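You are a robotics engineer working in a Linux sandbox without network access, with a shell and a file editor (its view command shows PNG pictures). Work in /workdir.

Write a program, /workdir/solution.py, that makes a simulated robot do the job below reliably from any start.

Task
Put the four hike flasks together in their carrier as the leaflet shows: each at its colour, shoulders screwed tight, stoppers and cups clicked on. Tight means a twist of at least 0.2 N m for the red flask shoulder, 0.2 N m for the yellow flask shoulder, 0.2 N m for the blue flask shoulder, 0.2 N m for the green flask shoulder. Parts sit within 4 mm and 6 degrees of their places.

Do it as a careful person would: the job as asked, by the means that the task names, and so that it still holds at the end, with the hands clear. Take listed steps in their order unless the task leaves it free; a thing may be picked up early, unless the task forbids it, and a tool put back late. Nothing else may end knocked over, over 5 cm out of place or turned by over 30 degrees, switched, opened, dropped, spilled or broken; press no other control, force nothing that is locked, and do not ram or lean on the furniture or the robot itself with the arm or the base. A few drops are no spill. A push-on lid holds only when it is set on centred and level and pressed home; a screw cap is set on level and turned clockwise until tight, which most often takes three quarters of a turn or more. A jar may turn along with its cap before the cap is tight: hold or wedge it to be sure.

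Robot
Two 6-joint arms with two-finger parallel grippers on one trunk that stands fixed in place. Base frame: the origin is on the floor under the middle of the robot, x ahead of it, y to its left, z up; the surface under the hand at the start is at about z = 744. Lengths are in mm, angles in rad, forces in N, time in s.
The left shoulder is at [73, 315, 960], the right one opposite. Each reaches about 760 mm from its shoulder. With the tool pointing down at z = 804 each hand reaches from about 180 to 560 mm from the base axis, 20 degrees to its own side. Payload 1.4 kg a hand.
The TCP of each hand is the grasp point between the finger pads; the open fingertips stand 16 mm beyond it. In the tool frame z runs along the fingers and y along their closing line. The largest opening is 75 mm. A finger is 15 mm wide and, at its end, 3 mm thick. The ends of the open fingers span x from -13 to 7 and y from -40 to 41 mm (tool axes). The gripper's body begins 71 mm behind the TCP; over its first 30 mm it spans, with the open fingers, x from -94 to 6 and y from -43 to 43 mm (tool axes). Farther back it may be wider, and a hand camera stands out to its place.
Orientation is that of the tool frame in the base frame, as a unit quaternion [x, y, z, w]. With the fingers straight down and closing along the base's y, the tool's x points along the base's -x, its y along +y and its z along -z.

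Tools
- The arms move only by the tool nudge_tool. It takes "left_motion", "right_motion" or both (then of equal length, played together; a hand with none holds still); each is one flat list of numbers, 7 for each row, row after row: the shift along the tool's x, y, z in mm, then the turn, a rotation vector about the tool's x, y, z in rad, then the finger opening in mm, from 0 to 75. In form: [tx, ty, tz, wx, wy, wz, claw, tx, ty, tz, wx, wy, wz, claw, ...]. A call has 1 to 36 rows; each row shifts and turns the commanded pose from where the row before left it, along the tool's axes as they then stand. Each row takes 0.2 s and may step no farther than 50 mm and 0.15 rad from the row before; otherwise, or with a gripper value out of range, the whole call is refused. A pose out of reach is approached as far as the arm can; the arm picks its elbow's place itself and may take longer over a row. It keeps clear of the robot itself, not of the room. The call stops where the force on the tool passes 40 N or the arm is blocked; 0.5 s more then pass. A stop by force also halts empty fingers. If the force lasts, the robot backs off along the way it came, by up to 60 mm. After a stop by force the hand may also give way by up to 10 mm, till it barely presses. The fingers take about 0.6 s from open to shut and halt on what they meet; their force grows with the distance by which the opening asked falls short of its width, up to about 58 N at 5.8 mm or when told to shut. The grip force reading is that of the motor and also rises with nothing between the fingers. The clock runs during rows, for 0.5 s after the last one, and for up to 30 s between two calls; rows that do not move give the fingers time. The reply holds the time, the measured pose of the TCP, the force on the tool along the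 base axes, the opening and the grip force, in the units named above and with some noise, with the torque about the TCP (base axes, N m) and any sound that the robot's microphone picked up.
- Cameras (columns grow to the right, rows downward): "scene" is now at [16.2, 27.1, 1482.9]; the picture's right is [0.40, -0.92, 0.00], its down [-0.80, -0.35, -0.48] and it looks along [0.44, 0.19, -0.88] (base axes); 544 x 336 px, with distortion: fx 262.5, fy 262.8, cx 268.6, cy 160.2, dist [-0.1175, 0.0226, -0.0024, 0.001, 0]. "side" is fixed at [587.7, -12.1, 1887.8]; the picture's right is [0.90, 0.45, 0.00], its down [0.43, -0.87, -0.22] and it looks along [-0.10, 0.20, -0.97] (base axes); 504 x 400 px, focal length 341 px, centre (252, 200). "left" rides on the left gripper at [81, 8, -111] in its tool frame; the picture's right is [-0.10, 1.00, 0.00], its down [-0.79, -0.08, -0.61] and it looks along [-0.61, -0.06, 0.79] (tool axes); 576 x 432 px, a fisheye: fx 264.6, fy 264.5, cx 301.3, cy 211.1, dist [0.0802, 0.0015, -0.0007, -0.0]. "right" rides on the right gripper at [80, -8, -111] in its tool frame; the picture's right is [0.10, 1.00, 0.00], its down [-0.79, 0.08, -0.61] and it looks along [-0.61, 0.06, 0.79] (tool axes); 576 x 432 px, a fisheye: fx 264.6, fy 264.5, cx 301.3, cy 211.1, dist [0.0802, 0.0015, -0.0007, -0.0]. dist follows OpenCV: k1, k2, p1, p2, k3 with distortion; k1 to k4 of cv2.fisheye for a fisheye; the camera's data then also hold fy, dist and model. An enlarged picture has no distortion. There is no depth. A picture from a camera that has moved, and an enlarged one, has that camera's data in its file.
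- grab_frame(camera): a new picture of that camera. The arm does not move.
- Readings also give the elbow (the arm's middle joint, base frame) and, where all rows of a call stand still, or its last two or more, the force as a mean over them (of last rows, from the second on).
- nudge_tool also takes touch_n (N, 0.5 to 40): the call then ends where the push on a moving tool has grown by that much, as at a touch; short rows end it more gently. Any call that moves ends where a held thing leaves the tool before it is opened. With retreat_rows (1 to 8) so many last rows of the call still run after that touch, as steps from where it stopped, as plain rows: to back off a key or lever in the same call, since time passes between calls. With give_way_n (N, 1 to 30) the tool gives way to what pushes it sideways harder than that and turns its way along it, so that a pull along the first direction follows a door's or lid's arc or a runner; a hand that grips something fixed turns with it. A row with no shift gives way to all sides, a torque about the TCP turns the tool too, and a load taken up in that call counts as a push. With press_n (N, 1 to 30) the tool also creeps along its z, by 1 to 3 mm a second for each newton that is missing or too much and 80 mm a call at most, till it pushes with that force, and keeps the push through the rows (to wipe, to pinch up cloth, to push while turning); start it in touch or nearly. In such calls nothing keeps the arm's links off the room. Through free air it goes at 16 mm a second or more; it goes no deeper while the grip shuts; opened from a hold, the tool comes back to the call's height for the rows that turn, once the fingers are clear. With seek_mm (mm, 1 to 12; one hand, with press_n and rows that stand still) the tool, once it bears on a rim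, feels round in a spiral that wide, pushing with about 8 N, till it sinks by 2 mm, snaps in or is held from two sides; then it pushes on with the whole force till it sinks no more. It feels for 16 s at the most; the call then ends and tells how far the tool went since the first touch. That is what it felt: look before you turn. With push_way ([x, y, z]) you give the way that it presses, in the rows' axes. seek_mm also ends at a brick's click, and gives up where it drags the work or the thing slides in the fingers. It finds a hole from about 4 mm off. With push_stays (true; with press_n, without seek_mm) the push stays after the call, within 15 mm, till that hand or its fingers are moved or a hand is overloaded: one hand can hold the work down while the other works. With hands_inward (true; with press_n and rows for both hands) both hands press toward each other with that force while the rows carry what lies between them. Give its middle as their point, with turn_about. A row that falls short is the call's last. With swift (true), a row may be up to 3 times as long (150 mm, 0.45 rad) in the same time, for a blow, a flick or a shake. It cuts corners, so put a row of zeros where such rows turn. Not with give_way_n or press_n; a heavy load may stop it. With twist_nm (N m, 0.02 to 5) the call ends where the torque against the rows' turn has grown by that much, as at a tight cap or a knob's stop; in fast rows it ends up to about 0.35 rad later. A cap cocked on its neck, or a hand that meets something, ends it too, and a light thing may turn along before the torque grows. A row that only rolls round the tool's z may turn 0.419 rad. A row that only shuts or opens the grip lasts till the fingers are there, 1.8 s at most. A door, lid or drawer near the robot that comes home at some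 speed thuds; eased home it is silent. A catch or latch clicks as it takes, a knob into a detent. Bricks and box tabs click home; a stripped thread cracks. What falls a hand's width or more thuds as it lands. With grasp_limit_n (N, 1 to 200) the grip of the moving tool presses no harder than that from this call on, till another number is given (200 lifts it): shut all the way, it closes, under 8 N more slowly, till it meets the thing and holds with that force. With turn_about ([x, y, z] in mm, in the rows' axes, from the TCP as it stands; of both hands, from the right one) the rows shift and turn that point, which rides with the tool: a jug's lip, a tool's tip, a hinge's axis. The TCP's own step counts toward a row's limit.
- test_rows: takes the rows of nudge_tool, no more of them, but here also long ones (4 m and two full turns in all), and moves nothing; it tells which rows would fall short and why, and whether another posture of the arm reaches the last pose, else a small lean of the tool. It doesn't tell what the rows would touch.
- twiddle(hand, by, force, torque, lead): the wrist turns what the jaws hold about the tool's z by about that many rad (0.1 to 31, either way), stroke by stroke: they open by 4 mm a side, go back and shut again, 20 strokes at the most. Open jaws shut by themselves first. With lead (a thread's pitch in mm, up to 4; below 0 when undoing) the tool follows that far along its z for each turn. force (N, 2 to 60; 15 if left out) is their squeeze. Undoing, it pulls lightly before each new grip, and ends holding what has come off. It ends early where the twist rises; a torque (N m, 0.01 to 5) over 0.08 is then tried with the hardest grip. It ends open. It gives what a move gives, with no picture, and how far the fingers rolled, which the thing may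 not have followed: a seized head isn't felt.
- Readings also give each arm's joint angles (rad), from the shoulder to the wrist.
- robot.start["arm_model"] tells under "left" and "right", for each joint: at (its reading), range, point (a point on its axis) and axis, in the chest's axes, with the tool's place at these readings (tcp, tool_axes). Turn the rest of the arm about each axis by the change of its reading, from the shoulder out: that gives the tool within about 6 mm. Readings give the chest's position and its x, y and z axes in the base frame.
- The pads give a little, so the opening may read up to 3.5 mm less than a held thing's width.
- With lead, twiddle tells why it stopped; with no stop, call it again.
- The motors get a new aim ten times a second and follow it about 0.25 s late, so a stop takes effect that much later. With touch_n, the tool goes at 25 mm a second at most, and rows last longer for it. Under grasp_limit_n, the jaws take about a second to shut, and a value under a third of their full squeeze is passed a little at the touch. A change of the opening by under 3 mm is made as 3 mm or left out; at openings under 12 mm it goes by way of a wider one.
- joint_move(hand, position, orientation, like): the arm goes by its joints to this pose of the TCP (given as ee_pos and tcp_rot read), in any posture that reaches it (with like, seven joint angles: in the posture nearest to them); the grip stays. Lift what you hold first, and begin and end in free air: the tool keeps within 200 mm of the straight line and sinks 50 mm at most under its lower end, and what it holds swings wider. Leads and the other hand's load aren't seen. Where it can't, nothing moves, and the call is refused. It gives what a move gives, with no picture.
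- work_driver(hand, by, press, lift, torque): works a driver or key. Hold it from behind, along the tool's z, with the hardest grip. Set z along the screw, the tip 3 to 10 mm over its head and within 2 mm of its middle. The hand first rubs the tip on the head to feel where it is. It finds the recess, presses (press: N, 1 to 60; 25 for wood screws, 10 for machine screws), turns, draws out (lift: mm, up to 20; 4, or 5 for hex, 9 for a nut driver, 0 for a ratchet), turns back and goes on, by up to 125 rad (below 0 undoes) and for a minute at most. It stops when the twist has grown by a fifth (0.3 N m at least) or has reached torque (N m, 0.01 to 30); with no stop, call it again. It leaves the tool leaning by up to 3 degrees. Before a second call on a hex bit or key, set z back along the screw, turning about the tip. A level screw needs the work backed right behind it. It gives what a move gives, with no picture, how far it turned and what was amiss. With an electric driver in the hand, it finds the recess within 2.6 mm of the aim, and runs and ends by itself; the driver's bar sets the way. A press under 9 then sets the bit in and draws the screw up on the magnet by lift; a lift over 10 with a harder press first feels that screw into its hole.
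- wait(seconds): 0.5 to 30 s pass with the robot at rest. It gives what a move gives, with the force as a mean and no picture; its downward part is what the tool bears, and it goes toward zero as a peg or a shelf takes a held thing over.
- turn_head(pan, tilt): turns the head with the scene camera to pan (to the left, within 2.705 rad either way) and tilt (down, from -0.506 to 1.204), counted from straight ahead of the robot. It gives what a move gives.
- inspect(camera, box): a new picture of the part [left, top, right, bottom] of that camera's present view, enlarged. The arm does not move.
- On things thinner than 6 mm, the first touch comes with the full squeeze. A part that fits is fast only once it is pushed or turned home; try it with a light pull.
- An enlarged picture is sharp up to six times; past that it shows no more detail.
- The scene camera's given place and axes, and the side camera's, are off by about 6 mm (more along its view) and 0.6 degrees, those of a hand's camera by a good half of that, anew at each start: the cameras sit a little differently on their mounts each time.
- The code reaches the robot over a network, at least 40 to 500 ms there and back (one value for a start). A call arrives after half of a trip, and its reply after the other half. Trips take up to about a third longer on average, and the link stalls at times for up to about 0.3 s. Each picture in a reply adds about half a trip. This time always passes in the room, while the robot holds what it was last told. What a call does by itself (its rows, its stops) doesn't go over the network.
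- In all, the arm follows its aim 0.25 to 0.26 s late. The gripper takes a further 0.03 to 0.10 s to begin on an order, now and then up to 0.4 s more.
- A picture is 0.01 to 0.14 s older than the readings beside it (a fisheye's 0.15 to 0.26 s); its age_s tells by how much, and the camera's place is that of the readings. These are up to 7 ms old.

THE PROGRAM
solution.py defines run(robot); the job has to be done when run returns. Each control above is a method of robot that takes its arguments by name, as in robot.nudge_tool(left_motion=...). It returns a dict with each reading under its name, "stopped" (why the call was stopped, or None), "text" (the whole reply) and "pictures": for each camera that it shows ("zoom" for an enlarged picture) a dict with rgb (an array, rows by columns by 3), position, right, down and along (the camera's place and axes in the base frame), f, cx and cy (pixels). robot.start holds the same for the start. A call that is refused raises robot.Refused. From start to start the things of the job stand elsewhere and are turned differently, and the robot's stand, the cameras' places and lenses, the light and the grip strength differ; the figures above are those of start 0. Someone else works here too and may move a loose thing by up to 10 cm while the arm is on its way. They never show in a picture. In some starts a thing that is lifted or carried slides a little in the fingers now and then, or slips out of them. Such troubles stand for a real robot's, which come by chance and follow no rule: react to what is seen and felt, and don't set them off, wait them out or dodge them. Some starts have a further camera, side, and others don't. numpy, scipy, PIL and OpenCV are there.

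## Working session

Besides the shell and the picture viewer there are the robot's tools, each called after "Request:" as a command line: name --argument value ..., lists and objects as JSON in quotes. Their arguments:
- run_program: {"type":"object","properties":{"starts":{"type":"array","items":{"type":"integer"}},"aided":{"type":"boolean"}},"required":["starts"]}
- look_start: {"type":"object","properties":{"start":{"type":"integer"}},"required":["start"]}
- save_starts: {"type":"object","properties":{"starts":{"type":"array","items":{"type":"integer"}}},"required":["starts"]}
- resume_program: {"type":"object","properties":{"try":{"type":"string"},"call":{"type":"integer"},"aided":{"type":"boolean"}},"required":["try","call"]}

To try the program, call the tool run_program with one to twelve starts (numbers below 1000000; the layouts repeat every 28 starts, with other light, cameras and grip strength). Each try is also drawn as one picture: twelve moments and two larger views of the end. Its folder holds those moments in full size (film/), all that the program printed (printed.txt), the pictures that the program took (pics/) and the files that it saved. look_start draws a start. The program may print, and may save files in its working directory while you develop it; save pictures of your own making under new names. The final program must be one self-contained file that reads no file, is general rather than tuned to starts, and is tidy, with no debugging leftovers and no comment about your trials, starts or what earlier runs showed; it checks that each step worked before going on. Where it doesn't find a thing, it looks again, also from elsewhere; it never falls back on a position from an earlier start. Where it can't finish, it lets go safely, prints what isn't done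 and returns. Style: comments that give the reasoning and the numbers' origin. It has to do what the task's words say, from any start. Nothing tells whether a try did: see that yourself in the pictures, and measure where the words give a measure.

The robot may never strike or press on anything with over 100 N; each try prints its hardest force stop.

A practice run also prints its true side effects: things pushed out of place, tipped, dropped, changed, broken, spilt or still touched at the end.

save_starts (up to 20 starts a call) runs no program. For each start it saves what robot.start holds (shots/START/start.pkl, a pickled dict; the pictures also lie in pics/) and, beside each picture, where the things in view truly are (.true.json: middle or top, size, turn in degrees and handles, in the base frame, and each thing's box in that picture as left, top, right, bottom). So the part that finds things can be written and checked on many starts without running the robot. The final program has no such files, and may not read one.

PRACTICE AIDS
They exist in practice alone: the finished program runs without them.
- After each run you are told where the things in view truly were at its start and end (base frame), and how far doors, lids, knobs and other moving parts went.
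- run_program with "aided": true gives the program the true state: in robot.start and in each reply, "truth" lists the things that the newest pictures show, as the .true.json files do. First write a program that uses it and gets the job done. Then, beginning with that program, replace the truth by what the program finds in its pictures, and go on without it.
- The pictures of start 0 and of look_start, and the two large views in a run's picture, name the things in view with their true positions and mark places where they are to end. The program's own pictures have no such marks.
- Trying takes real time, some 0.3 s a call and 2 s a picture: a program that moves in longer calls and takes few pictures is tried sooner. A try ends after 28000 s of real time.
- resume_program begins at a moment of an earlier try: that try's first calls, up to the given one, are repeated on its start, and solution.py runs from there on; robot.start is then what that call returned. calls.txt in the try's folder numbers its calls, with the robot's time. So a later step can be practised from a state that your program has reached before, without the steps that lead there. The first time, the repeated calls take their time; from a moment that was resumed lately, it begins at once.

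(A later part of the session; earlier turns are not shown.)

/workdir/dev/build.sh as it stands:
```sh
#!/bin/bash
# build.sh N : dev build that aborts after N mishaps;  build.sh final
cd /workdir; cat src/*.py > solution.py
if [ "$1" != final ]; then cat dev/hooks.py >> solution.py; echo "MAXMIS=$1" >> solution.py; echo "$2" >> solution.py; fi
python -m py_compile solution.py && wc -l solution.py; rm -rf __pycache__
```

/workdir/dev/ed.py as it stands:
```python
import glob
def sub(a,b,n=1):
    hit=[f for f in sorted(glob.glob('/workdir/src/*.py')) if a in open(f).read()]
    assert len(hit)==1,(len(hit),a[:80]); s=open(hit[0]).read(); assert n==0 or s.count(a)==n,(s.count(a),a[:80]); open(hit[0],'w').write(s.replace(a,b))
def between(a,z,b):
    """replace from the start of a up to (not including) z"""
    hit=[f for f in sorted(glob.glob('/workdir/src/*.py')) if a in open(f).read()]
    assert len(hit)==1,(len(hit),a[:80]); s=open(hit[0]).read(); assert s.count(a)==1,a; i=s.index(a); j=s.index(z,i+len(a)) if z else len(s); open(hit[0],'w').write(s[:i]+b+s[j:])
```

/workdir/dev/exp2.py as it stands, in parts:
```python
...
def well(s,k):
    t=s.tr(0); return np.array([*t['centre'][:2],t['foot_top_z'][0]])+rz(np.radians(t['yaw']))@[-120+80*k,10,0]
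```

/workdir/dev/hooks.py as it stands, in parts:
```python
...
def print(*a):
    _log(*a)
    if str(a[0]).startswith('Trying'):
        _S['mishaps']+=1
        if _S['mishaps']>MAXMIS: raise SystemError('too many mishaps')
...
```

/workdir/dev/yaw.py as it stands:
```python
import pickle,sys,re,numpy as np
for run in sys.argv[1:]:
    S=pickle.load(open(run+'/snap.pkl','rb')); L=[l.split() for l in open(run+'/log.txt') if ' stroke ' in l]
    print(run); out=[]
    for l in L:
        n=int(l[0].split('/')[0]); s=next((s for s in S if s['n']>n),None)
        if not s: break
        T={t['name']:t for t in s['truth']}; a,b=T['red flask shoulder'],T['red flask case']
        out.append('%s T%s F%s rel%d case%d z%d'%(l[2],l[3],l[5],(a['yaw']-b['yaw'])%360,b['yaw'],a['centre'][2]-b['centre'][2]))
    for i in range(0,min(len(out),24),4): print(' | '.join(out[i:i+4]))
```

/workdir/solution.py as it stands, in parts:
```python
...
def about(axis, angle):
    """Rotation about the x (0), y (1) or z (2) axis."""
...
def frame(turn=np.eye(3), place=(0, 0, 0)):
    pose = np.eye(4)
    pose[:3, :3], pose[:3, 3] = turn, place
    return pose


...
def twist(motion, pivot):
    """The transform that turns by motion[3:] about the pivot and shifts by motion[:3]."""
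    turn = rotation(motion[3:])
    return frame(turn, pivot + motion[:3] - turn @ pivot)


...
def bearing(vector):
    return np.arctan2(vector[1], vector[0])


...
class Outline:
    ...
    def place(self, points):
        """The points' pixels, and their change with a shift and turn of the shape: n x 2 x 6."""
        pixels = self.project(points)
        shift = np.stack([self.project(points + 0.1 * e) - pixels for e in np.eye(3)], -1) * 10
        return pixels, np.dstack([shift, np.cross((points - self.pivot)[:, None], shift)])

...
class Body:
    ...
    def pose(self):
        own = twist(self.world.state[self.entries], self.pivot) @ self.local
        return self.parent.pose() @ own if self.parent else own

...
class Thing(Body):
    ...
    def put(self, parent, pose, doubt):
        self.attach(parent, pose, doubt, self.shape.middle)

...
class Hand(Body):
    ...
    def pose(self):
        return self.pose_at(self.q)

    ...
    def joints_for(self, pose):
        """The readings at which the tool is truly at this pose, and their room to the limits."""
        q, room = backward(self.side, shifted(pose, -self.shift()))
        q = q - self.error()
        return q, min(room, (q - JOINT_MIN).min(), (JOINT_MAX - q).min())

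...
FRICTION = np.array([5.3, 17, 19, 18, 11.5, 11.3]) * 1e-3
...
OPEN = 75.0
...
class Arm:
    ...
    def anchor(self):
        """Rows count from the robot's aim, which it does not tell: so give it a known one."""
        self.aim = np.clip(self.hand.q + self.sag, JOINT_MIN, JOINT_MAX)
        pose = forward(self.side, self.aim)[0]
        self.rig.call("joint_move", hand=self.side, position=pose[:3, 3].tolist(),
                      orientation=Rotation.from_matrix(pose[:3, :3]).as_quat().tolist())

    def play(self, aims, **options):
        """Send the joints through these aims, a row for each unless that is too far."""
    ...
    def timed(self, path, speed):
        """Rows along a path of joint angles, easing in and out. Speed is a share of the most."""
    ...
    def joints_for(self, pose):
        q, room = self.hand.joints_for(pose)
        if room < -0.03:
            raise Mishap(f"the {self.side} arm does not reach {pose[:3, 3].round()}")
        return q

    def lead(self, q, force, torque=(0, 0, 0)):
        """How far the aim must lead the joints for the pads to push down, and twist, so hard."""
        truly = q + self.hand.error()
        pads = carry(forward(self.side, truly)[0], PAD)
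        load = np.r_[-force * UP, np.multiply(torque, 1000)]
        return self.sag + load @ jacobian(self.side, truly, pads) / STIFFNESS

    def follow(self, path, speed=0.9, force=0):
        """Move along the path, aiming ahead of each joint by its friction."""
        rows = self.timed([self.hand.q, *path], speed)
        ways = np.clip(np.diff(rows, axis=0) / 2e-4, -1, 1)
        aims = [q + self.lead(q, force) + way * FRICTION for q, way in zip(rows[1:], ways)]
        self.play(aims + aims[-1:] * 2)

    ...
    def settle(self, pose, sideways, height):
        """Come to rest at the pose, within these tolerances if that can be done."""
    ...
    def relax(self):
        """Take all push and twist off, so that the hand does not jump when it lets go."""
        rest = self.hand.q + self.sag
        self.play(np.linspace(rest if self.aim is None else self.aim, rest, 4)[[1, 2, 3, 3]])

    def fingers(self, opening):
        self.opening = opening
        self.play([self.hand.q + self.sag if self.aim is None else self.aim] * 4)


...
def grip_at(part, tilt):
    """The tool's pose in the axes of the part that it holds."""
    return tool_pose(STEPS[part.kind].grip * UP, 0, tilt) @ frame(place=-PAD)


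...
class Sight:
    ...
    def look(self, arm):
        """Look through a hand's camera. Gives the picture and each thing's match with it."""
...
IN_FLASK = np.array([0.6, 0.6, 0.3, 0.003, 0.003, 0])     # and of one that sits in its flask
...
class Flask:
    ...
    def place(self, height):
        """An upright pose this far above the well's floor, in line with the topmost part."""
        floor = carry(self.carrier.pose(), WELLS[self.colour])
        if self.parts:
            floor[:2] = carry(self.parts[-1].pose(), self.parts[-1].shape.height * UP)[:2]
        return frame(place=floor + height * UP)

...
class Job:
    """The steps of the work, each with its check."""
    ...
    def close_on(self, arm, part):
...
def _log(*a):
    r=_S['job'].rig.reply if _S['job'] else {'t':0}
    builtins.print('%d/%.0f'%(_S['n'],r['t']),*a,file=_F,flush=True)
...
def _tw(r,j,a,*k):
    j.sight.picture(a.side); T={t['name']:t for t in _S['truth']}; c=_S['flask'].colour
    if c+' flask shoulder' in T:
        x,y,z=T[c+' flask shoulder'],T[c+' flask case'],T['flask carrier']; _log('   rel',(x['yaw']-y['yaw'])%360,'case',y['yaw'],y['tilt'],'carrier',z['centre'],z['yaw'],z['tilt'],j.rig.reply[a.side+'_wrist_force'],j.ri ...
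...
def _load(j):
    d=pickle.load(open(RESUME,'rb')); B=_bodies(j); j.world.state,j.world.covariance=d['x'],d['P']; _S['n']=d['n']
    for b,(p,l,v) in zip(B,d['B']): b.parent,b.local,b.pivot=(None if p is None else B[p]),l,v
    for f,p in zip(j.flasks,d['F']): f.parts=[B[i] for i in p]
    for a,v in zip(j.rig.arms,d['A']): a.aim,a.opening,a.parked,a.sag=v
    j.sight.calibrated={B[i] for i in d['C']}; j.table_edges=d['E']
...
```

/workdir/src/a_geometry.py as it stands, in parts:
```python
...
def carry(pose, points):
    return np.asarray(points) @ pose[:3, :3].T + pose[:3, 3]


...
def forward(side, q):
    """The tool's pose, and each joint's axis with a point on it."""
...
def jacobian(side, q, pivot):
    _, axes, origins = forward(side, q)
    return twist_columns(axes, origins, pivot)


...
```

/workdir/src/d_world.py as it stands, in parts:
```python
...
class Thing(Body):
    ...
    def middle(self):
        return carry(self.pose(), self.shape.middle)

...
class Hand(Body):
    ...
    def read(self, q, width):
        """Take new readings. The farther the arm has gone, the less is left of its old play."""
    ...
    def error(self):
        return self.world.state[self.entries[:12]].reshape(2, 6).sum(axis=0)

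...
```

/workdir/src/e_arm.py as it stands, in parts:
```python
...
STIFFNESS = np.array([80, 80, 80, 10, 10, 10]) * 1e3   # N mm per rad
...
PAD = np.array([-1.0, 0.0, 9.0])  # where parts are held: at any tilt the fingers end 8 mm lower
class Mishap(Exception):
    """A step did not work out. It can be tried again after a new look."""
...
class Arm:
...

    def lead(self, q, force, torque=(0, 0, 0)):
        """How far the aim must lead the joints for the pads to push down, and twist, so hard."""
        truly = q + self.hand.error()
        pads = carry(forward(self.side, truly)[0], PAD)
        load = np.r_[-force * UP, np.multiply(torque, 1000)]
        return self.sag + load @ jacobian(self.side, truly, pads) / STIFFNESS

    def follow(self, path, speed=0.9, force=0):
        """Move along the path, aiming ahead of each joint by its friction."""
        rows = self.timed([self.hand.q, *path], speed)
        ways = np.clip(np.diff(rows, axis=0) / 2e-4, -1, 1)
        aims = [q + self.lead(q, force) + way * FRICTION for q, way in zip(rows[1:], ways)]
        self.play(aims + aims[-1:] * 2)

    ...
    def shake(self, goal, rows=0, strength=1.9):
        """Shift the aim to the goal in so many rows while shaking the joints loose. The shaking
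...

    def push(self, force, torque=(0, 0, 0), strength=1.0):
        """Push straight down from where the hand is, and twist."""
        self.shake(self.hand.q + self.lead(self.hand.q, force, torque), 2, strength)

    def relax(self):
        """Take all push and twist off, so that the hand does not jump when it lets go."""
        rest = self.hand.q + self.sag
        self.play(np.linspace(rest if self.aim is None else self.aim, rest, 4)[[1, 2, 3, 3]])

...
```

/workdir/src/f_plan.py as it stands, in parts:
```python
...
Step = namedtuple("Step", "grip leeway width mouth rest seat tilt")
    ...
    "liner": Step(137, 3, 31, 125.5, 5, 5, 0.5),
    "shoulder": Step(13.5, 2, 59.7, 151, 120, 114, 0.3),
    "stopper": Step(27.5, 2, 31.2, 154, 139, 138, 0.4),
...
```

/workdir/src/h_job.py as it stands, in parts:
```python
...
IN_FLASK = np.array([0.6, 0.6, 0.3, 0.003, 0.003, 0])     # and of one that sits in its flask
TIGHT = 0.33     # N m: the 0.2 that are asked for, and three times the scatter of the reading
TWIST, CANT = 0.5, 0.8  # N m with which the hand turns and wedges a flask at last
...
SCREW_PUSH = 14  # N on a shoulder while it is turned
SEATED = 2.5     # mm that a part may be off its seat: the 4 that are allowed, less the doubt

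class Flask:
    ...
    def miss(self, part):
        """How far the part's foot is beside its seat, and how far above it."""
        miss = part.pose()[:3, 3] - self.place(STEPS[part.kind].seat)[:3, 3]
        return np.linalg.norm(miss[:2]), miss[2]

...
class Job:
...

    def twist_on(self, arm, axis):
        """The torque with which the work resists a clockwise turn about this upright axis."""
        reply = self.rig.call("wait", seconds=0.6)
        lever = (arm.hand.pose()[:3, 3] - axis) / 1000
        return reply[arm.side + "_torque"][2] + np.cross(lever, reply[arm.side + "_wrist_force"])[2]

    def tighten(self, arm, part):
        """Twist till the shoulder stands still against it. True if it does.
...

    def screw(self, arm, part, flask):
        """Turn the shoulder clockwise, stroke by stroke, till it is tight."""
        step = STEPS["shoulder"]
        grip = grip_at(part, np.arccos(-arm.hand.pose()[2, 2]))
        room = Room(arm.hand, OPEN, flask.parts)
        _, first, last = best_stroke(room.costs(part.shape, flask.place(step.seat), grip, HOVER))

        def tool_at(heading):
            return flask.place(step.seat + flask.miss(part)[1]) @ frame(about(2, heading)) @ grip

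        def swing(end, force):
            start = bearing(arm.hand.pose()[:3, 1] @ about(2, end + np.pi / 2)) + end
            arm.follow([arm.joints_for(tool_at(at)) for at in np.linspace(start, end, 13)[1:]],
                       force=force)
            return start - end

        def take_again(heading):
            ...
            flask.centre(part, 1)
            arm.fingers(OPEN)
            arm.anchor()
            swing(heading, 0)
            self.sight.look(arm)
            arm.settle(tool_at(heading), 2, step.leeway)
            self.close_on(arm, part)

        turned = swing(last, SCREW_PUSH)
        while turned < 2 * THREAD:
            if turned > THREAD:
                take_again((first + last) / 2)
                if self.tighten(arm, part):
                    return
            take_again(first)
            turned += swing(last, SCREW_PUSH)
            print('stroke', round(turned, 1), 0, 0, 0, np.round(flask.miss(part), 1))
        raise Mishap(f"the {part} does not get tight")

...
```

```bash
cd /workdir && grep -vE "TEXT" runs/028_start10/log.txt | grep -B4 -m1 " rel [0-9]" | cut -c1-150; ls runs/028_start10/state*; cat > dev/x1.py <<'E'
def _run(robot):
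    j=Job(robot); _load(j); f=j.flasks[0]; arm=j.rig.arms[1]; part=[p for p in j.world.parts if str(p)=='red shoulder'][0]
    _S.update(part=part,flask=f); arm.aim=None; arm.opening=0; arm.sag[:]=0
    part.put(j.world.carrier,f.place(114),IN_FLASK); grip=grip_at(part,np.arccos(-arm.hand.pose()[2,2]))
    tool_at=lambda h:f.place(114)@frame(about(2,h))@grip
    head=lambda:bearing(arm.hand.pose()[:3,1])-np.pi/2
    def again(h):
        arm.relax(); part.put(j.world.carrier,f.place(114),IN_FLASK); arm.fingers(OPEN); arm.anchor()
        arm.follow([arm.joints_for(tool_at(a)) for a in np.linspace(head(),h,9)[1:]]); j.sight.look(arm); arm.settle(tool_at(h),2,2); j.close_on(arm,part)
    def stroke(force,tw,lean=0,cant=0,by=.8,speed=.4):
        again(by/2); h=head(); way=np.array([1.,0,0]); L=twist(np.r_[0,0,0,lean*way],f.place(15)[:3,3])
        if lean:
            qs=[arm.joints_for(twist(np.r_[0,0,0,a*lean*way],f.place(15)[:3,3])@tool_at(h)) for a in np.linspace(0,1,7)]
            arm.play([q+arm.lead(q,force*a,cant*way*a)+FRICTION*np.sign(qs[-1]-qs[0]) for q,a in zip(qs,np.linspace(.3,1,7))])
        else: arm.play([arm.hand.q+arm.lead(arm.hand.q,force)]*3)
        rows=arm.timed([arm.hand.q]+[arm.joints_for(L@tool_at(a)) for a in np.linspace(h,h-by,9)[1:]],speed); ways=np.clip(np.diff(rows,axis=0)/2e-4,-1,1)
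        try: arm.play([q+arm.lead(q,force,cant*way)+w*FRICTION for q,w in zip(rows[1:],ways)],twist_nm=tw); s=''
        except Mishap as e: s=str(e)
        r=j.rig.reply; _log('X',force,tw,lean,cant,'turned %.2f'%(h-head()),r['left_wrist_force'],r['left_torque'],s); _tw(0,j,arm)
    for force,tws in((3,(.1,.2)),(14,(.1,.15,.2,.3)),(24,(.2,.3,.4)),(32,(.3,.4,.5))):
        for tw in tws: stroke(force,tw)
    for a in((10,.3,.11,.5),(10,.5,.11,.5),(10,.5,.11,.8),(10,.7,.11,.8),(20,.5,.11,.8)): stroke(*a)
E
dev/build.sh 0 "only('red'); RESUME='/workdir/runs/028_start10/state0122.pkl'"; cat dev/x1.py >> solution.py
```

```text
211/531 stroke 14.6 0 0 0 [ 5.3 -6.4]
216/538   look 6/7 red shoulder est[604. 311. 879.] err[-3.7 -0.7  1.8] tilt 0.0/0
219/548   settle x3 [-0.1  0.5 -0.4] [ -2.  -7. -10.   2.  -1.   1.]
220/550   closed 57.9 pad in part [-0.4  0.  13.1] red shoulder est[604. 312. 879.] err[-3.7  0.5  1.9] tilt 0.1/0
223/555    rel 15.0 case -162.0 1 carrier [594.0, 191.0, 757.0] -92.0 0 [-0.3, -0.3, 2.5] [-0.31, -0.03, 0.04]
runs/028_start10/state0043.pkl
runs/028_start10/state0071.pkl
runs/028_start10/state0099.pkl
1855 solution.py
```

```bash
cd /workdir && sed -i 's/state0122/state0099/' solution.py && sed -n '219,221p' runs/028_start10/calls.txt
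```

```text
219 548.4 s nudge_tool
220 550.0 s nudge_tool
221 553.7 s nudge_tool
```

Request:
resume_program --try "028_start10" --call 220 --aided true

```text
start 10: the program ran to its end; ended at 918 s after 185 calls; force stops 0; side effects: flask shoulder red is still touched; picture: runs/029_start10/film.png
truly, at the start (base frame, mm): flask carrier middle [594.0, 191.0, 757.0], turned -92.0 degrees; red flask case middle [597.0, 504.0, 799.0], turned -19.0 degrees; flask liner middle [713.0, 172.0, 810.0], turned -113.0 degrees; yellow flask case middle [560.0, 631.0, 799.0], turned 144.0 degrees; flask liner middle [579.0, -226.0, 810.0], turned 169.0 degrees; blue flask case middle [718.0, 463.0, 799.0], turned 92.0 degrees; flask liner middle [660.0, -89.0, 810.0], turned 38.0 degrees; green flask case middle [422.0, 658.0, 799.0], turned -140.0 degrees; flask liner middle [420.0, -118.0, 810.0], turned 100.0 degrees; red flask shoulder middle [368.0, 479.0, 757.0], turned -1.0 degrees; flask stopper middle [482.0, 323.0, 752.0], turned -99.0 degrees; red flask cup middle [487.0, -257.0, 760.0], turned -16.0 degrees; yellow flask shoulder middle [411.0, 258.0, 757.0], turned -75.0 degrees; flask stopper middle [454.0, 105.0, 752.0], turned -98.0 degrees; yellow flask cup middle [323.0, -77.0, 760.0], turned 10.0 degrees; blue flask shoulder middle [484.0, 525.0, 757.0], turned -95.0 degrees
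truly, at the end (base frame, mm): flask carrier middle [594.0, 191.0, 757.0], turned -92.0 degrees; red flask case middle [610.0, 307.0, 808.0], turned 19.0 degrees; flask liner middle [713.0, 172.0, 810.0], turned -113.0 degrees; yellow flask case middle [560.0, 631.0, 799.0], turned 144.0 degrees; flask liner middle [579.0, -226.0, 810.0], turned 169.0 degrees; blue flask case middle [718.0, 463.0, 799.0], turned 92.0 degrees; flask liner middle [660.0, -89.0, 810.0], turned 38.0 degrees; green flask case middle [422.0, 658.0, 799.0], turned -140.0 degrees; flask liner middle [611.0, 304.0, 824.0], turned -149.0 degrees; red flask shoulder middle [612.0, 300.0, 879.0], turned 34.0 degrees; flask stopper middle [482.0, 323.0, 752.0], turned -99.0 degrees; red flask cup middle [487.0, -257.0, 760.0], turned -16.0 degrees; yellow flask shoulder middle [411.0, 258.0, 757.0], turned -75.0 degrees; flask stopper middle [454.0, 105.0, 752.0], turned -98.0 degrees; yellow flask cup middle [323.0, -77.0, 760.0], turned 10.0 degrees; blue flask shoulder middle [484.0, 525.0, 757.0], turned -95.0 degrees
[2] mishaps 0 real 870
```

```bash
cd /workdir && grep -E " X | rel [0-9]" runs/029_start10/log.txt | cut -d' ' -f2- | sed 's/ \[[^]]*\] \[[^]]*\]$//' | paste - - | cut -c1-260; grep TEXT runs/029_start10/log.txt | cut -d' ' -f2- | head -3
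```

```text
X 3 0.1 0 0 turned 0.11 [-1.2, -0.6, 1.9] [-0.05, 0.21, -0.05] the left arm was stopped (stopped in row 7 (left hand): the torque grew by the amount asked; the commanded pose is now the measured one)	   rel 15.0 case -168.0 0 carrier [594.0, 191.0, 757.0] -92.
X 3 0.2 0 0 turned 0.79 [-10.1, -1.0, -0.4] [0.06, -0.2, 0.14] 	   rel 14.0 case 147.0 1 carrier [594.0, 191.0, 757.0] -92.0 0
X 14 0.1 0 0 turned 0.00 [-2.1, -1.5, 2.3] [0.05, 0.21, 0.04] the left arm was stopped (stopped in row 3 (left hand): the torque grew by the amount asked; the commanded pose is now the measured one)	   rel 15.0 case 146.0 0 carrier [594.0, 191.0, 757.0] -92.0 
X 14 0.15 0 0 turned 0.00 [-0.7, -1.1, 2.9] [0.1, 0.17, 0.07] the left arm was stopped (stopped in row 4 (left hand): the torque grew by the amount asked; the commanded pose is now the measured one)	   rel 15.0 case 146.0 0 carrier [594.0, 191.0, 757.0] -92.0 
X 14 0.2 0 0 turned 0.10 [-0.9, -0.2, 3.0] [-0.07, 0.24, 0.02] the left arm was stopped (stopped in row 7 (left hand): the torque grew by the amount asked; the commanded pose is now the measured one)	   rel 15.0 case 140.0 1 carrier [594.0, 191.0, 757.0] -92.0
X 14 0.3 0 0 turned 0.77 [-3.4, -1.1, 9.4] [-0.06, -0.25, 0.29] 	   rel 15.0 case 96.0 0 carrier [594.0, 191.0, 757.0] -92.0 0
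X 24 0.2 0 0 turned 0.15 [-1.9, -0.5, 4.3] [0.1, 0.17, -0.1] the left arm was stopped (stopped in row 9 (left hand): the torque grew by the amount asked; the commanded pose is now the measured one)	   rel 15.0 case 87.0 0 carrier [594.0, 191.0, 757.0] -92.0 0
X 24 0.3 0 0 turned 0.75 [-4.2, -1.4, 20.2] [-0.05, -0.55, 0.57] 	   rel 15.0 case 44.0 0 carrier [594.0, 191.0, 757.0] -92.0 0
X 24 0.4 0 0 turned 0.74 [-4.0, -1.9, 19.7] [-0.1, -0.27, 0.58] 	   rel 15.0 case 1.0 0 carrier [594.0, 191.0, 757.0] -92.0 0
X 32 0.3 0 0 turned 0.73 [-2.7, -1.2, 26.5] [-0.08, -0.38, 0.67] 	   rel 15.0 case -42.0 0 carrier [594.0, 191.0, 757.0] -92.0 0
X 32 0.4 0 0 turned 0.74 [-1.9, -0.2, 28.4] [0.1, -0.53, 0.63] 	   rel 15.0 case -85.0 0 carrier [594.0, 191.0, 757.0] -92.0 0
X 32 0.5 0 0 turned 0.74 [-4.5, -1.0, 25.3] [-0.02, -0.42, 0.66] 	   rel 15.0 case -128.0 0 carrier [594.0, 191.0, 757.0] -92.0 0
X 10 0.3 0.11 0.5 turned 0.73 [-7.6, -1.7, 8.3] [-0.54, -0.17, 0.73] 	   rel 15.0 case -171.0 6 carrier [594.0, 191.0, 757.0] -92.0 0
X 10 0.5 0.11 0.5 turned 0.75 [-7.7, -0.9, 8.2] [-0.54, -0.09, 0.53] 	   rel 15.0 case 145.0 6 carrier [594.0, 191.0, 757.0] -92.0 0
X 10 0.5 0.11 0.8 turned 0.71 [-7.7, -1.0, 7.2] [-0.9, -0.13, 0.85] 	   rel 15.0 case 104.0 6 carrier [594.0, 191.0, 757.0] -92.0 0
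X 10 0.7 0.11 0.8 turned 0.73 [-7.7, -1.0, 7.8] [-0.65, -0.22, 0.75] 	   rel 15.0 case 61.0 7 carrier [594.0, 191.0, 757.0] -92.0 0
X 20 0.5 0.11 0.8 turned 0.73 [-1.5, -0.9, 17.9] [-0.76, -0.31, 0.69] 	   rel 14.0 case 20.0 6 carrier [594.0, 191.0, 757.0] -92.0 0
  TEXT nudge_tool ['stopped in row 7 (left hand): the torque grew by the amount asked; the commanded pose is now the measured one']
  TEXT nudge_tool ['stopped in row 3 (left hand): the torque grew by the amount asked; the commanded pose is now the measured one']
  TEXT nudge_tool ['stopped in row 4 (left hand): the torque grew by the amount asked; the commanded pose is now the measured one']
```

```bash
cd /workdir && python - <<'E'
exec(open('dev/ed.py').read())
between('''    def lead(self, q, force, torque=(0, 0, 0)):''','''    def follow''','''    def lead(self, q, force):
        """How far the aim must lead the joints for the pads to push straight down."""
        truly = q + self.hand.error()
        pads = carry(forward(self.side, truly)[0], PAD)
        return self.sag - force * jacobian(self.side, truly, pads)[2] / STIFFNESS

''')
between('''    def push(self, force, torque=(0, 0, 0), strength=1.0):''','''    def relax''','''    def push(self, force, strength=1.0):
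        """Push straight down from where the hand is."""
        self.shake(self.hand.q + self.lead(self.hand.q, force), 2, strength)

''')
sub("self.play(aims + aims[-1:] * 2)","self.play(aims if force else aims + aims[-1:] * 2)")
between('''    def twist_on(self, arm, axis):''','''    def screw''','''    def twist_on(self, arm, axis):
        """The torque that resisted a clockwise turn about this upright axis as the last move
        ended. It is read at once, as the work creeps and so takes it off within a second."""
        reply, lever = self.rig.reply, (arm.hand.pose()[:3, 3] - axis) / 1000
        return reply[arm.side + "_torque"][2] + np.cross(lever, reply[arm.side + "_wrist_force"])[2]

''')
sub('''        """Turn the shoulder clockwise, stroke by stroke, till it is tight."""''','''        """Turn the shoulder clockwise, stroke by stroke, till it is tight.

        For the last stroke, a hard push wedges the case on the floor of its well. That holds
        about 0.02 N m for each newton, and then slips, so the thread cannot be overdone. The
        arm's own friction is in the torque reading, too: the light strokes tell how much."""''')
between('''        turned = swing(last, SCREW_PUSH)''','''        raise Mishap(f"the {part} does not get tight")''','''        turned, light = swing(last, LIGHT_PUSH), []
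        while turned < 1.6 * THREAD:
            take_again(first)
            turned += swing(last, LIGHT_PUSH)
            light.append(self.twist_on(arm, part.middle()))
            print('stroke', round(turned, 1), round(light[-1], 2), 0, 8, np.round(flask.miss(part), 1))
            if turned > THREAD:
                take_again(min(first, last + 0.7))
                swing(last, HARD_PUSH)
                print('stroke', round(turned, 1), round(self.twist_on(arm, part.middle()), 2), 0, 28, np.round(flask.miss(part), 1))
                if self.twist_on(arm, part.middle()) - np.median(light) > TIGHT:
                    return
''')
between('''TIGHT = 0.33 ''','''SEATED =''','''TIGHT = 0.28     # N m: the 0.2 that are asked for, and twice the scatter of the reading
THREAD = 13.0    # rad from setting a shoulder on till it begins to get tight, slip included
LIGHT_PUSH, HARD_PUSH = 8, 28  # N on a shoulder while it runs down, and to tighten it
''')
sub('Step(13.5, 2, 59.7','Step(14.5, 2, 59.7')
E
dev/build.sh 0 "only('red')"
```

```text
1846 solution.py
```

Request:
run_program --starts '[7,5,11,3,9,0]' --aided true

```text
start 7: the program ran to its end; ended at 603 s after 230 calls; force stops 0; side effects: none; picture: runs/030_start7/film.png
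truly, at the start (base frame, mm): flask carrier middle [493.0, 217.0, 755.0], turned -73.0 degrees; red flask case middle [485.0, 675.0, 797.0], turned -114.0 degrees; flask liner middle [521.0, -142.0, 808.0], turned -121.0 degrees; yellow flask case middle [636.0, 503.0, 797.0], turned -18.0 degrees; flask liner middle [516.0, -8.0, 808.0], turned 175.0 degrees; blue flask case middle [231.0, 630.0, 797.0], turned 52.0 degrees; flask liner middle [612.0, -124.0, 808.0], turned 137.0 degrees; green flask case middle [337.0, 476.0, 797.0], turned -37.0 degrees; flask liner middle [422.0, -253.0, 808.0], turned -71.0 degrees; red flask shoulder middle [226.0, 446.0, 755.0], turned -164.0 degrees; flask stopper middle [321.0, 270.0, 750.0], turned -93.0 degrees; red flask cup middle [425.0, -171.0, 758.0], turned 1.0 degrees; yellow flask shoulder middle [336.0, 360.0, 755.0], turned 175.0 degrees; flask stopper middle [346.0, 197.0, 750.0], turned -102.0 degrees; yellow flask cup middle [233.0, 7.0, 758.0], turned -146.0 degrees; blue flask shoulder middle [189.0, 532.0, 755.0], turned -77.0 degrees
truly, at the end (base frame, mm): flask carrier middle [493.0, 217.0, 755.0], turned -73.0 degrees; red flask case middle [466.0, 335.0, 804.0], turned 60.0 degrees; flask liner middle [521.0, -142.0, 808.0], turned -121.0 degrees; yellow flask case middle [636.0, 503.0, 797.0], turned -18.0 degrees; flask liner middle [466.0, 336.0, 820.0], turned 68.0 degrees; blue flask case middle [231.0, 630.0, 797.0], turned 52.0 degrees; flask liner middle [612.0, -124.0, 808.0], turned 137.0 degrees; green flask case middle [340.0, 479.0, 797.0], turned -37.0 degrees; flask liner middle [422.0, -253.0, 808.0], turned -71.0 degrees; red flask shoulder middle [466.0, 335.0, 875.0],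 turned 82.0 degrees; flask stopper middle [321.0, 270.0, 750.0], turned -93.0 degrees; red flask cup middle [466.0, 335.0, 896.0], turned 86.0 degrees; yellow flask shoulder middle [336.0, 360.0, 755.0], turned 175.0 degrees; flask stopper middle [346.0, 197.0, 750.0], turned -102.0 degrees; yellow flask cup middle [233.0, 7.0, 758.0], turned -146.0 degrees; blue flask shoulder middle [189.0, 532.0, 755.0], turned -77.0 degrees
[5] mishaps 0 real 722

start 5: the program ran to its end; ended at 644 s after 256 calls; force stops 0; side effects: none; picture: runs/030_start5/film.png
truly, at the start (base frame, mm): flask carrier middle [587.0, 303.0, 759.0], turned 72.0 degrees; red flask case middle [470.0, 572.0, 801.0], turned -8.0 degrees; flask liner middle [516.0, -152.0, 812.0], turned 174.0 degrees; yellow flask case middle [614.0, 540.0, 801.0], turned -147.0 degrees; flask liner middle [477.0, 7.0, 812.0], turned -3.0 degrees; blue flask case middle [568.0, 652.0, 801.0], turned 88.0 degrees; flask liner middle [444.0, -76.0, 812.0], turned -176.0 degrees; green flask case middle [527.0, 790.0, 801.0], turned -39.0 degrees; flask liner middle [697.0, -3.0, 812.0], turned 15.0 degrees; red flask shoulder middle [356.0, 546.0, 759.0], turned -27.0 degrees; flask stopper middle [437.0, 368.0, 754.0], turned -90.0 degrees; red flask cup middle [388.0, -162.0, 762.0], turned -114.0 degrees; yellow flask shoulder middle [366.0, 314.0, 759.0], turned 102.0 degrees; flask stopper middle [434.0, 311.0, 754.0], turned -81.0 degrees; yellow flask cup middle [358.0, -5.0, 762.0], turned -57.0 degrees; blue flask shoulder middle [373.0, 679.0, 759.0], turned -126.0 degrees
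truly, at the end (base frame, mm): flask carrier middle [587.0, 303.0, 759.0], turned 72.0 degrees; red flask case middle [541.0, 193.0, 808.0], turned -110.0 degrees; flask liner middle [516.0, -152.0, 812.0], turned 174.0 degrees; yellow flask case middle [614.0, 540.0, 801.0], turned -147.0 degrees; flask liner middle [542.0, 192.0, 824.0], turned -32.0 degrees; blue flask case middle [568.0, 652.0, 801.0], turned 88.0 degrees; flask liner middle [444.0, -76.0, 812.0], turned -176.0 degrees; green flask case middle [527.0, 790.0, 801.0], turned -39.0 degrees; flask liner middle [697.0, -3.0, 812.0], turned 15.0 degrees; red flask shoulder middle [541.0, 193.0, 879.0], turned -142.0 degrees; flask stopper middle [437.0, 368.0, 754.0], turned -90.0 degrees; red flask cup middle [541.0, 193.0, 900.0], turned -84.0 degrees; yellow flask shoulder middle [366.0, 314.0, 759.0], turned 102.0 degrees; flask stopper middle [434.0, 311.0, 754.0], turned -81.0 degrees; yellow flask cup middle [358.0, -5.0, 762.0], turned -57.0 degrees; blue flask shoulder middle [373.0, 679.0, 759.0], turned -126.0 degrees
[5] mishaps 0 real 755

start 11: the program ran to its end; ended at 646 s after 259 calls; force stops 0; side effects: none; picture: runs/030_start11/film.png
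truly, at the start (base frame, mm): flask carrier middle [564.0, 183.0, 761.0], turned -94.0 degrees; red flask case middle [532.0, 427.0, 803.0], turned -112.0 degrees; flask liner middle [654.0, -99.0, 814.0], turned 138.0 degrees; yellow flask case middle [686.0, 232.0, 803.0], turned 124.0 degrees; flask liner middle [513.0, -95.0, 814.0], turned 133.0 degrees; blue flask case middle [465.0, 535.0, 803.0], turned -61.0 degrees; flask liner middle [449.0, -315.0, 814.0], turned -75.0 degrees; green flask case middle [745.0, 436.0, 803.0], turned 117.0 degrees; flask liner middle [773.0, -224.0, 814.0], turned -130.0 degrees; red flask shoulder middle [367.0, 520.0, 761.0], turned 110.0 degrees; flask stopper middle [448.0, 277.0, 756.0], turned -95.0 degrees; red flask cup middle [386.0, -225.0, 764.0], turned 27.0 degrees; yellow flask shoulder middle [345.0, 274.0, 761.0], turned -50.0 degrees; flask stopper middle [466.0, 207.0, 756.0], turned -8.0 degrees; yellow flask cup middle [408.0, -72.0, 764.0], turned -93.0 degrees; blue flask shoulder middle [496.0, 666.0, 761.0], turned -24.0 degrees
truly, at the end (base frame, mm): flask carrier middle [564.0, 183.0, 761.0], turned -94.0 degrees; red flask case middle [582.0, 302.0, 810.0], turned 167.0 degrees; flask liner middle [654.0, -99.0, 814.0], turned 138.0 degrees; yellow flask case middle [686.0, 232.0, 803.0], turned 124.0 degrees; flask liner middle [582.0, 303.0, 826.0], turned 116.0 degrees; blue flask case middle [465.0, 535.0, 803.0], turned -61.0 degrees; flask liner middle [449.0, -315.0, 814.0], turned -75.0 degrees; green flask case middle [745.0, 436.0, 803.0], turned 117.0 degrees; flask liner middle [773.0, -224.0, 814.0], turned -130.0 degrees; red flask shoulder middle [582.0, 302.0, 881.0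], turned 29.0 degrees; flask stopper middle [582.0, 303.0, 900.0], turned -88.0 degrees; red flask cup middle [582.0, 302.0, 902.0], turned 81.0 degrees; yellow flask shoulder middle [345.0, 274.0, 761.0], turned -50.0 degrees; flask stopper middle [466.0, 207.0, 756.0], turned -8.0 degrees; yellow flask cup middle [408.0, -72.0, 764.0], turned -93.0 degrees; blue flask shoulder middle [496.0, 666.0, 761.0], turned -24.0 degrees
[5] mishaps 0 real 743

start 3: the program ran to its end; ended at 604 s after 236 calls; force stops 0; side effects: none; picture: runs/030_start3/film.png
truly, at the start (base frame, mm): flask carrier middle [477.0, 232.0, 760.0], turned -96.0 degrees; red flask case middle [462.0, 704.0, 802.0], turned -84.0 degrees; flask liner middle [596.0, 123.0, 813.0], turned -50.0 degrees; yellow flask case middle [606.0, 231.0, 802.0], turned -140.0 degrees; flask liner middle [517.0, -139.0, 813.0], turned -43.0 degrees; blue flask case middle [449.0, 574.0, 802.0], turned 100.0 degrees; flask liner middle [445.0, -41.0, 813.0], turned 139.0 degrees; green flask case middle [511.0, 452.0, 802.0], turned -122.0 degrees; flask liner middle [468.0, -243.0, 813.0], turned -54.0 degrees; red flask shoulder middle [354.0, 490.0, 760.0], turned -99.0 degrees; flask stopper middle [389.0, 333.0, 755.0], turned -89.0 degrees; red flask cup middle [295.0, -231.0, 763.0], turned 0.0 degrees; yellow flask shoulder middle [315.0, 302.0, 760.0], turned -166.0 degrees; flask stopper middle [307.0, 223.0, 755.0], turned -75.0 degrees; yellow flask cup middle [358.0, -88.0, 763.0], turned -93.0 degrees; blue flask shoulder middle [352.0, 588.0, 760.0], turned 4.0 degrees
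truly, at the end (base frame, mm): flask carrier middle [477.0, 232.0, 760.0], turned -96.0 degrees; red flask case middle [499.0, 350.0, 809.0], turned 79.0 degrees; flask liner middle [596.0, 123.0, 813.0], turned -50.0 degrees; yellow flask case middle [606.0, 231.0, 802.0], turned -140.0 degrees; flask liner middle [517.0, -139.0, 813.0], turned -43.0 degrees; blue flask case middle [449.0, 574.0, 802.0], turned 100.0 degrees; flask liner middle [500.0, 350.0, 825.0], turned 35.0 degrees; green flask case middle [511.0, 452.0, 802.0], turned -122.0 degrees; flask liner middle [468.0, -243.0, 813.0], turned -54.0 degrees; red flask shoulder middle [499.0, 350.0, 880.0], turned 64.0 degrees; flask stopper middle [389.0, 333.0, 755.0], turned -89.0 degrees; red flask cup middle [499.0, 350.0, 900.0], turned 81.0 degrees; yellow flask shoulder middle [315.0, 302.0, 760.0], turned -166.0 degrees; flask stopper middle [307.0, 223.0, 755.0], turned -75.0 degrees; yellow flask cup middle [358.0, -88.0, 763.0], turned -93.0 degrees; blue flask shoulder middle [352.0, 588.0, 760.0], turned 4.0 degrees
[5] mishaps 0 real 717

start 9: the program ran to its end; ended at 638 s after 250 calls; force stops 0; side effects: none; picture: runs/030_start9/film.png
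truly, at the start (base frame, mm): flask carrier middle [557.0, 277.0, 769.0], turned -87.0 degrees; red flask case middle [474.0, 515.0, 811.0], turned -17.0 degrees; flask liner middle [543.0, -13.0, 822.0], turned -114.0 degrees; yellow flask case middle [672.0, 317.0, 811.0], turned 98.0 degrees; flask liner middle [518.0, -193.0, 822.0], turned 14.0 degrees; blue flask case middle [602.0, 789.0, 811.0], turned -73.0 degrees; flask liner middle [595.0, -107.0, 822.0], turned 30.0 degrees; green flask case middle [658.0, 586.0, 811.0], turned 176.0 degrees; flask liner middle [697.0, -11.0, 822.0], turned -17.0 degrees; red flask shoulder middle [375.0, 554.0, 769.0], turned -103.0 degrees; flask stopper middle [437.0, 421.0, 764.0], turned -81.0 degrees; red flask cup middle [407.0, -104.0, 772.0], turned -101.0 degrees; yellow flask shoulder middle [331.0, 359.0, 769.0], turned 3.0 degrees; flask stopper middle [424.0, 347.0, 764.0], turned -94.0 degrees; yellow flask cup middle [421.0, -16.0, 772.0], turned -79.0 degrees; blue flask shoulder middle [314.0, 661.0, 769.0], turned -97.0 degrees
truly, at the end (base frame, mm): flask carrier middle [557.0, 277.0, 769.0], turned -87.0 degrees; red flask case middle [560.0, 398.0, 818.0], turned -94.0 degrees; flask liner middle [560.0, 398.0, 834.0], turned -130.0 degrees; yellow flask case middle [672.0, 317.0, 811.0], turned 98.0 degrees; flask liner middle [518.0, -193.0, 822.0], turned 14.0 degrees; blue flask case middle [602.0, 789.0, 811.0], turned -73.0 degrees; flask liner middle [595.0, -107.0, 822.0], turned 30.0 degrees; green flask case middle [658.0, 586.0, 811.0], turned 176.0 degrees; flask liner middle [697.0, -11.0, 822.0], turned -17.0 degrees; red flask shoulder middle [560.0, 398.0, 889.0], turned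 164.0 degrees; flask stopper middle [437.0, 421.0, 764.0], turned -81.0 degrees; red flask cup middle [560.0, 398.0, 909.0], turned -30.0 degrees; yellow flask shoulder middle [331.0, 359.0, 769.0], turned 3.0 degrees; flask stopper middle [560.0, 398.0, 908.0], turned -93.0 degrees; yellow flask cup middle [421.0, -16.0, 772.0], turned -79.0 degrees; blue flask shoulder middle [314.0, 661.0, 769.0], turned -97.0 degrees
[5] mishaps 0 real 740

start 0: the program ran to its end; ended at 642 s after 237 calls; force stops 0; side effects: none; picture: runs/030_start0/film.png
truly, at the start (base frame, mm): flask carrier middle [492.0, 189.0, 764.0], turned -88.0 degrees; red flask case middle [518.0, 518.0, 807.0], turned 1.0 degrees; flask liner middle [502.0, -258.0, 817.0], turned 17.0 degrees; yellow flask case middle [533.0, 414.0, 807.0], turned 107.0 degrees; flask liner middle [607.0, 141.0, 817.0], turned 63.0 degrees; blue flask case middle [328.0, 557.0, 807.0], turned -89.0 degrees; flask liner middle [491.0, -172.0, 817.0], turned -16.0 degrees; green flask case middle [625.0, 663.0, 807.0], turned 148.0 degrees; flask liner middle [509.0, -71.0, 817.0], turned -71.0 degrees; red flask shoulder middle [311.0, 469.0, 764.0], turned -5.0 degrees; flask stopper middle [426.0, 406.0, 759.0], turned 69.0 degrees; red flask cup middle [332.0, -217.0, 768.0], turned -93.0 degrees; yellow flask shoulder middle [275.0, 269.0, 764.0], turned 17.0 degrees; flask stopper middle [365.0, 265.0, 759.0], turned -75.0 degrees; yellow flask cup middle [307.0, -98.0, 768.0], turned 30.0 degrees; blue flask shoulder middle [236.0, 580.0, 764.0], turned -11.0 degrees
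truly, at the end (base frame, mm): flask carrier middle [492.0, 189.0, 764.0], turned -88.0 degrees; red flask case middle [496.0, 310.0, 814.0], turned -162.0 degrees; flask liner middle [502.0, -258.0, 817.0], turned 17.0 degrees; yellow flask case middle [533.0, 414.0, 807.0], turned 107.0 degrees; flask liner middle [496.0, 310.0, 829.0], turned -65.0 degrees; blue flask case middle [328.0, 557.0, 807.0], turned -89.0 degrees; flask liner middle [491.0, -172.0, 817.0], turned -16.0 degrees; green flask case middle [625.0, 663.0, 807.0], turned 148.0 degrees; flask liner middle [509.0, -71.0, 817.0], turned -71.0 degrees; red flask shoulder middle [496.0, 310.0, 885.0], turned 130.0 degrees; flask stopper middle [426.0, 406.0, 759.0], turned 69.0 degrees; red flask cup middle [496.0, 310.0, 905.0], turned -33.0 degrees; yellow flask shoulder middle [275.0, 269.0, 764.0], turned 17.0 degrees; flask stopper middle [365.0, 265.0, 759.0], turned -75.0 degrees; yellow flask cup middle [307.0, -98.0, 768.0], turned 30.0 degrees; blue flask shoulder middle [236.0, 580.0, 764.0], turned -11.0 degrees
[5] mishaps 0 real 742
```

```bash
cd /workdir && python dev/yaw.py runs/030_start*; for s in 11 9; do awk '/MOVE stopper/{f=1} f' runs/030_start$s/log.txt | grep -v settle | cut -c1-150; done; grep -h "TRUE MOVE" runs/030*/log.txt; grep -hE "lined" runs/030*/log.txt | cut -d'[' -f2 | tr '\n' ';'
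```

```text
runs/030_start0
3.3 T0.12 F8 rel108 case-14 z75 | 5.6 T0.11 F8 rel339 case-14 z74 | 7.9 T0.14 F8 rel211 case-16 z73 | 10.1 T0.14 F8 rel82 case-17 z72
12.4 T0.21 F8 rel318 case-22 z71 | 14.7 T0.31 F8 rel304 case-137 z71 | 14.7 T0.61 F28 rel292 case-161 z71
runs/030_start11
2.6 T0.15 F8 rel79 case-137 z76 | 4.4 T0.18 F8 rel341 case-139 z75 | 6.1 T0.2 F8 rel244 case-141 z74 | 7.8 T0.17 F8 rel148 case-144 z73
9.6 T0.18 F8 rel50 case-146 z73 | 11.3 T0.19 F8 rel311 case-146 z72 | 13.1 T0.27 F8 rel240 case-174 z71 | 13.1 T0.62 F28 rel222 case167 z71
runs/030_start3
3.4 T0.12 F8 rel156 case-129 z75 | 5.7 T0.14 F8 rel28 case-131 z74 | 7.9 T0.15 F8 rel259 case-132 z73 | 10.2 T0.14 F8 rel131 case-134 z72
12.5 T0.24 F8 rel4 case-136 z71 | 14.8 T0.29 F8 rel356 case103 z71 | 14.8 T0.6 F28 rel345 case79 z71
runs/030_start5
2.5 T0.14 F8 rel188 case-59 z76 | 4.3 T0.13 F8 rel89 case-60 z75 | 6.0 T0.2 F8 rel351 case-62 z74 | 7.8 T0.16 F8 rel254 case-64 z73
9.5 T0.15 F8 rel155 case-65 z73 | 11.3 T0.14 F8 rel57 case-67 z72 | 13.0 T0.33 F8 rel342 case-90 z71 | 13.0 T0.61 F28 rel327 case-111 z71
runs/030_start7
3.4 T0.1 F8 rel190 case-145 z75 | 5.7 T0.11 F8 rel66 case-150 z74 | 7.9 T0.14 F8 rel298 case-152 z73 | 10.2 T0.11 F8 rel171 case-154 z72
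12.5 T0.19 F8 rel43 case-156 z71 | 14.7 T0.25 F8 rel36 case83 z71 | 14.7 T0.62 F28 rel22 case60 z71
runs/030_start9
2.6 T0.14 F8 rel115 case-38 z76 | 4.4 T0.16 F8 rel17 case-40 z75 | 6.1 T0.13 F8 rel279 case-41 z74 | 7.8 T0.15 F8 rel181 case-42 z73
9.6 T0.13 F8 rel84 case-44 z72 | 11.3 T0.15 F8 rel345 case-45 z72 | 13.1 T0.33 F8 rel275 case-73 z71 | 13.1 T0.63 F28 rel259 case-94 z71
202/504 MOVE stopper -> red left tilt 0.5 cost 1.5 real 596
205/511   look 9/11 stopper est[447. 276. 758.] err[-1.2 -1.   2.2] tilt 0.0/0
209/520   look 9/9 stopper est[446. 276. 758.] err[-1.8 -0.7  2.2] tilt 0.0/0
210/523   closed 30.4 pad in part [ 0.8 -0.2 26.9] stopper est[446. 275. 758.] err[-1.9 -0.3  2.2] tilt 0.0/0
214/529   look 8/10 stopper:0.77 stopper est[581. 295. 961.] err[-1.1 -0.5  1.8] tilt 0.2/1
217/535   look 8/9 stopper:0.72 stopper est[581. 302. 926.] err[-2.4 -1.3  2.8] tilt 0.9/0
219/539   look 8/9 stopper:0.64 stopper est[582. 302. 929.] err[-2.2 -1.1  3.4] tilt 0.1/1
219/539   lined TRUE rel well [  1.7   1.  163. ] tilt 1
222/554   push 4 [3.7 0.1] TRUE rel well [ -2.3   1.  138. ] tilt 1
222/554   inserted [3.7 0.1] TRUE rel well [ -2.3   1.  138. ] tilt 1
223/557   TEXT nudge_tool ['heard: snap']
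223/557   push 12 [ 5.1 -3.3] TRUE rel well [ -1.3   1.  137. ] tilt 1
227/562   look 8/9 stopper est[581. 302. 903.] err[-0.5 -1.1  3.3] tilt 0.0/0
227/562 end [0.2 0.3] 0.84
227/562 DONE stopper TRUE rel well [ -0.3   1.  137. ] tilt 0
227/562 MOVE red cup -> red left tilt 0.6 cost 2.3 real 660
230/570   look 4/4 red cup est[ 385. -225.  766.] err[-0.8 -0.5  2.4] tilt 0.0/0
235/583   look 2/2 red cup est[ 386. -226.  766.] err[-0.2 -0.6  2.4] tilt 0.0/0
237/588   closed 57.3 pad in part [-0.6  0.8 27.8] red cup est[ 386. -226.  766.] err[-0.4 -0.6  2.4] tilt 0.0/0
241/597   look 9/9 red cup:0.86 red cup est[580. 299. 979.] err[ 0.8 -0.3  0.5] tilt 0.5/1
244/603   look 9/9 red cup:0.90 red cup est[580. 300. 952.] err[ 0.6 -1.6  2. ] tilt 0.5/0
246/607   look 8/8 red cup:0.86 red cup est[581. 302. 953.] err[ 0.6 -1.3  2. ] tilt 0.0/1
246/607   lined TRUE rel well [ -2.3   1.  179.5] tilt 1
250/623   push 4 [ 2.8 -0.4] TRUE rel well [ -3.3   1.  131.5] tilt 1
250/623   inserted [ 2.8 -0.4] TRUE rel well [ -3.3   1.  131.5] tilt 1
251/627   push 12 [ 3.5 -3.4] TRUE rel well [ -2.3  -0.  131.5] tilt 1
252/631   TEXT nudge_tool ['heard: snap']
252/631   push 19 [ 4.  -6.8] TRUE rel well [ -1.3  -0.  130.5] tilt 0
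256/636   look 8/9 red cup est[581. 302. 904.] err[-0.7 -0.3  1.6] tilt 0.1/0
256/636 end [ 0.2 -0.3] 0.84
256/636 DONE red cup TRUE rel well [ -0.3  -0.  130.5] tilt 0
194/486 MOVE stopper -> red left tilt 0.5 cost 1.5 real 587
197/493   look 12/12 stopper est[424. 349. 763.] err[-0.2  1.5 -0.9] tilt 0.0/0
204/513   look 12/12 stopper est[423. 348. 763.] err[-0.6  1.5 -0.8] tilt 0.0/0
205/516   closed 30.1 pad in part [ 0.6  0.  26.8] stopper est[424. 348. 763.] err[-0.4  1.6 -0.8] tilt 0.0/0
209/522   look 9/10 stopper:0.84 stopper est[561. 400. 964.] err[ 0.5  2.1 -1. ] tilt 0.2/1
213/532   look 9/9 stopper:0.78 stopper est[562. 400. 935.] err[-0.4  1.1 -0.2] tilt 0.4/1
213/532   lined TRUE rel well [  1.3   1.6 164. ] tilt 1
216/547   push 4 [2.7 0.2] TRUE rel well [ -1.7   1.6 138. ] tilt 1
216/547   inserted [2.7 0.2] TRUE rel well [ -1.7   1.6 138. ] tilt 1
217/551   push 12 [ 4.4 -2. ] TRUE rel well [ -1.7   0.6 138. ] tilt 1
218/555   TEXT nudge_tool ['heard: snap']
218/555   push 19 [ 6.8 -4.4] TRUE rel well [ -1.7   0.6 137. ] tilt 0
222/560   look 8/9 stopper est[561. 400. 906.] err[ 0.6  0.8 -1.6] tilt 0.0/0
222/560 end [ 0.4 -1.4] 0.81
222/560 DONE stopper TRUE rel well [ -0.7   1.6 137. ] tilt 0
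222/560 MOVE red cup -> red left tilt 0.5 cost 1.8 real 663
225/568   look 5/5 red cup est[ 408. -102.  772.] err[ 0.7  1.8 -0.5] tilt 0.0/0
229/578   look 3/3 red cup est[ 408. -102.  772.] err[ 0.6  1.8 -0.5] tilt 0.0/0
230/580   closed 56.6 pad in part [ 0.2 -0.4 30.5] red cup est[ 408. -102.  772.] err[ 1.2  1.1 -0.4] tilt 0.1/0
234/589   look 10/10 red cup:0.92 red cup est[560. 396. 983.] err[ 2.1  2.1 -0.4] tilt 0.5/1
238/598   look 8/8 red cup:0.89 red cup est[561. 400. 956.] err[ 2.7  1.5 -0.9] tilt 0.3/1
238/598   lined TRUE rel well [ -2.7   0.6 177.5] tilt 1
242/616   push 4 [1.  0.3] TRUE rel well [ -2.7   0.6 131.5] tilt 1
242/616   inserted [1.  0.3] TRUE rel well [ -2.7   0.6 131.5] tilt 1
243/619   push 12 [ 0.8 -1.9] TRUE rel well [ -1.7   0.6 130.5] tilt 0
244/623   TEXT nudge_tool ['heard: snap']
244/623   push 19 [ 2.6 -4.5] TRUE rel well [ -0.7   0.6 129.5] tilt 0
248/629   look 7/9 red cup est[560. 400. 909.] err[0.3 1.8 0.4] tilt 0.0/0
248/629 end [0.2 0.3] 0.8
248/629 DONE red cup TRUE rel well [ -0.7   0.6 129.5] tilt 0
100/248   TRUE MOVE (7, 'green flask case') [337.0, 476.0, 797.0] -> [340.0, 479.0, 797.0] 0
-0.8  0.7 43.4] tilt 0;  0.2  -0.3 136.2] tilt 0; -1.8  -1.3 162. ] tilt 0;196/518   lined ; -3.8   1.7 180.5] tilt 1;-0.3 -1.  40.4] tilt 1; -1.3  -0.  134.2] tilt 1; -2.3  -1.  164. ] tilt 1;  1.7   1.  163. ] tilt 1; -2.3   1.  179.5] tilt 1;-1.5 -0.3 42.4] tilt 1; -2.5   0.7 137.2] tilt 1; -3.5  -0.3 160. ] tilt 1;196/490   lined ; -2.5   0.7 179.5] tilt 1;-0.4  1.  44.4] tilt 1; -0.4  -1.  137.2] tilt 0; -0.4   0.  163. ] tilt 1;213/529   lined ; -2.4   0.  176.5] tilt 1;-1.5 -1.7 44.4] tilt 0;  0.5   1.3 133.2] tilt 0; -1.5   0.3 157. ] tilt 1;190/486   lined ; -3.5   2.3 181.5] tilt 1;-0.7  0.6 42.4] tilt 1; -1.7  -0.4 135.2] tilt 1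; -2.7   0.6 161. ] tilt 0;  1.3   1.6 164. ] tilt 1; -2.7   0.6 177.5] tilt 1;
```

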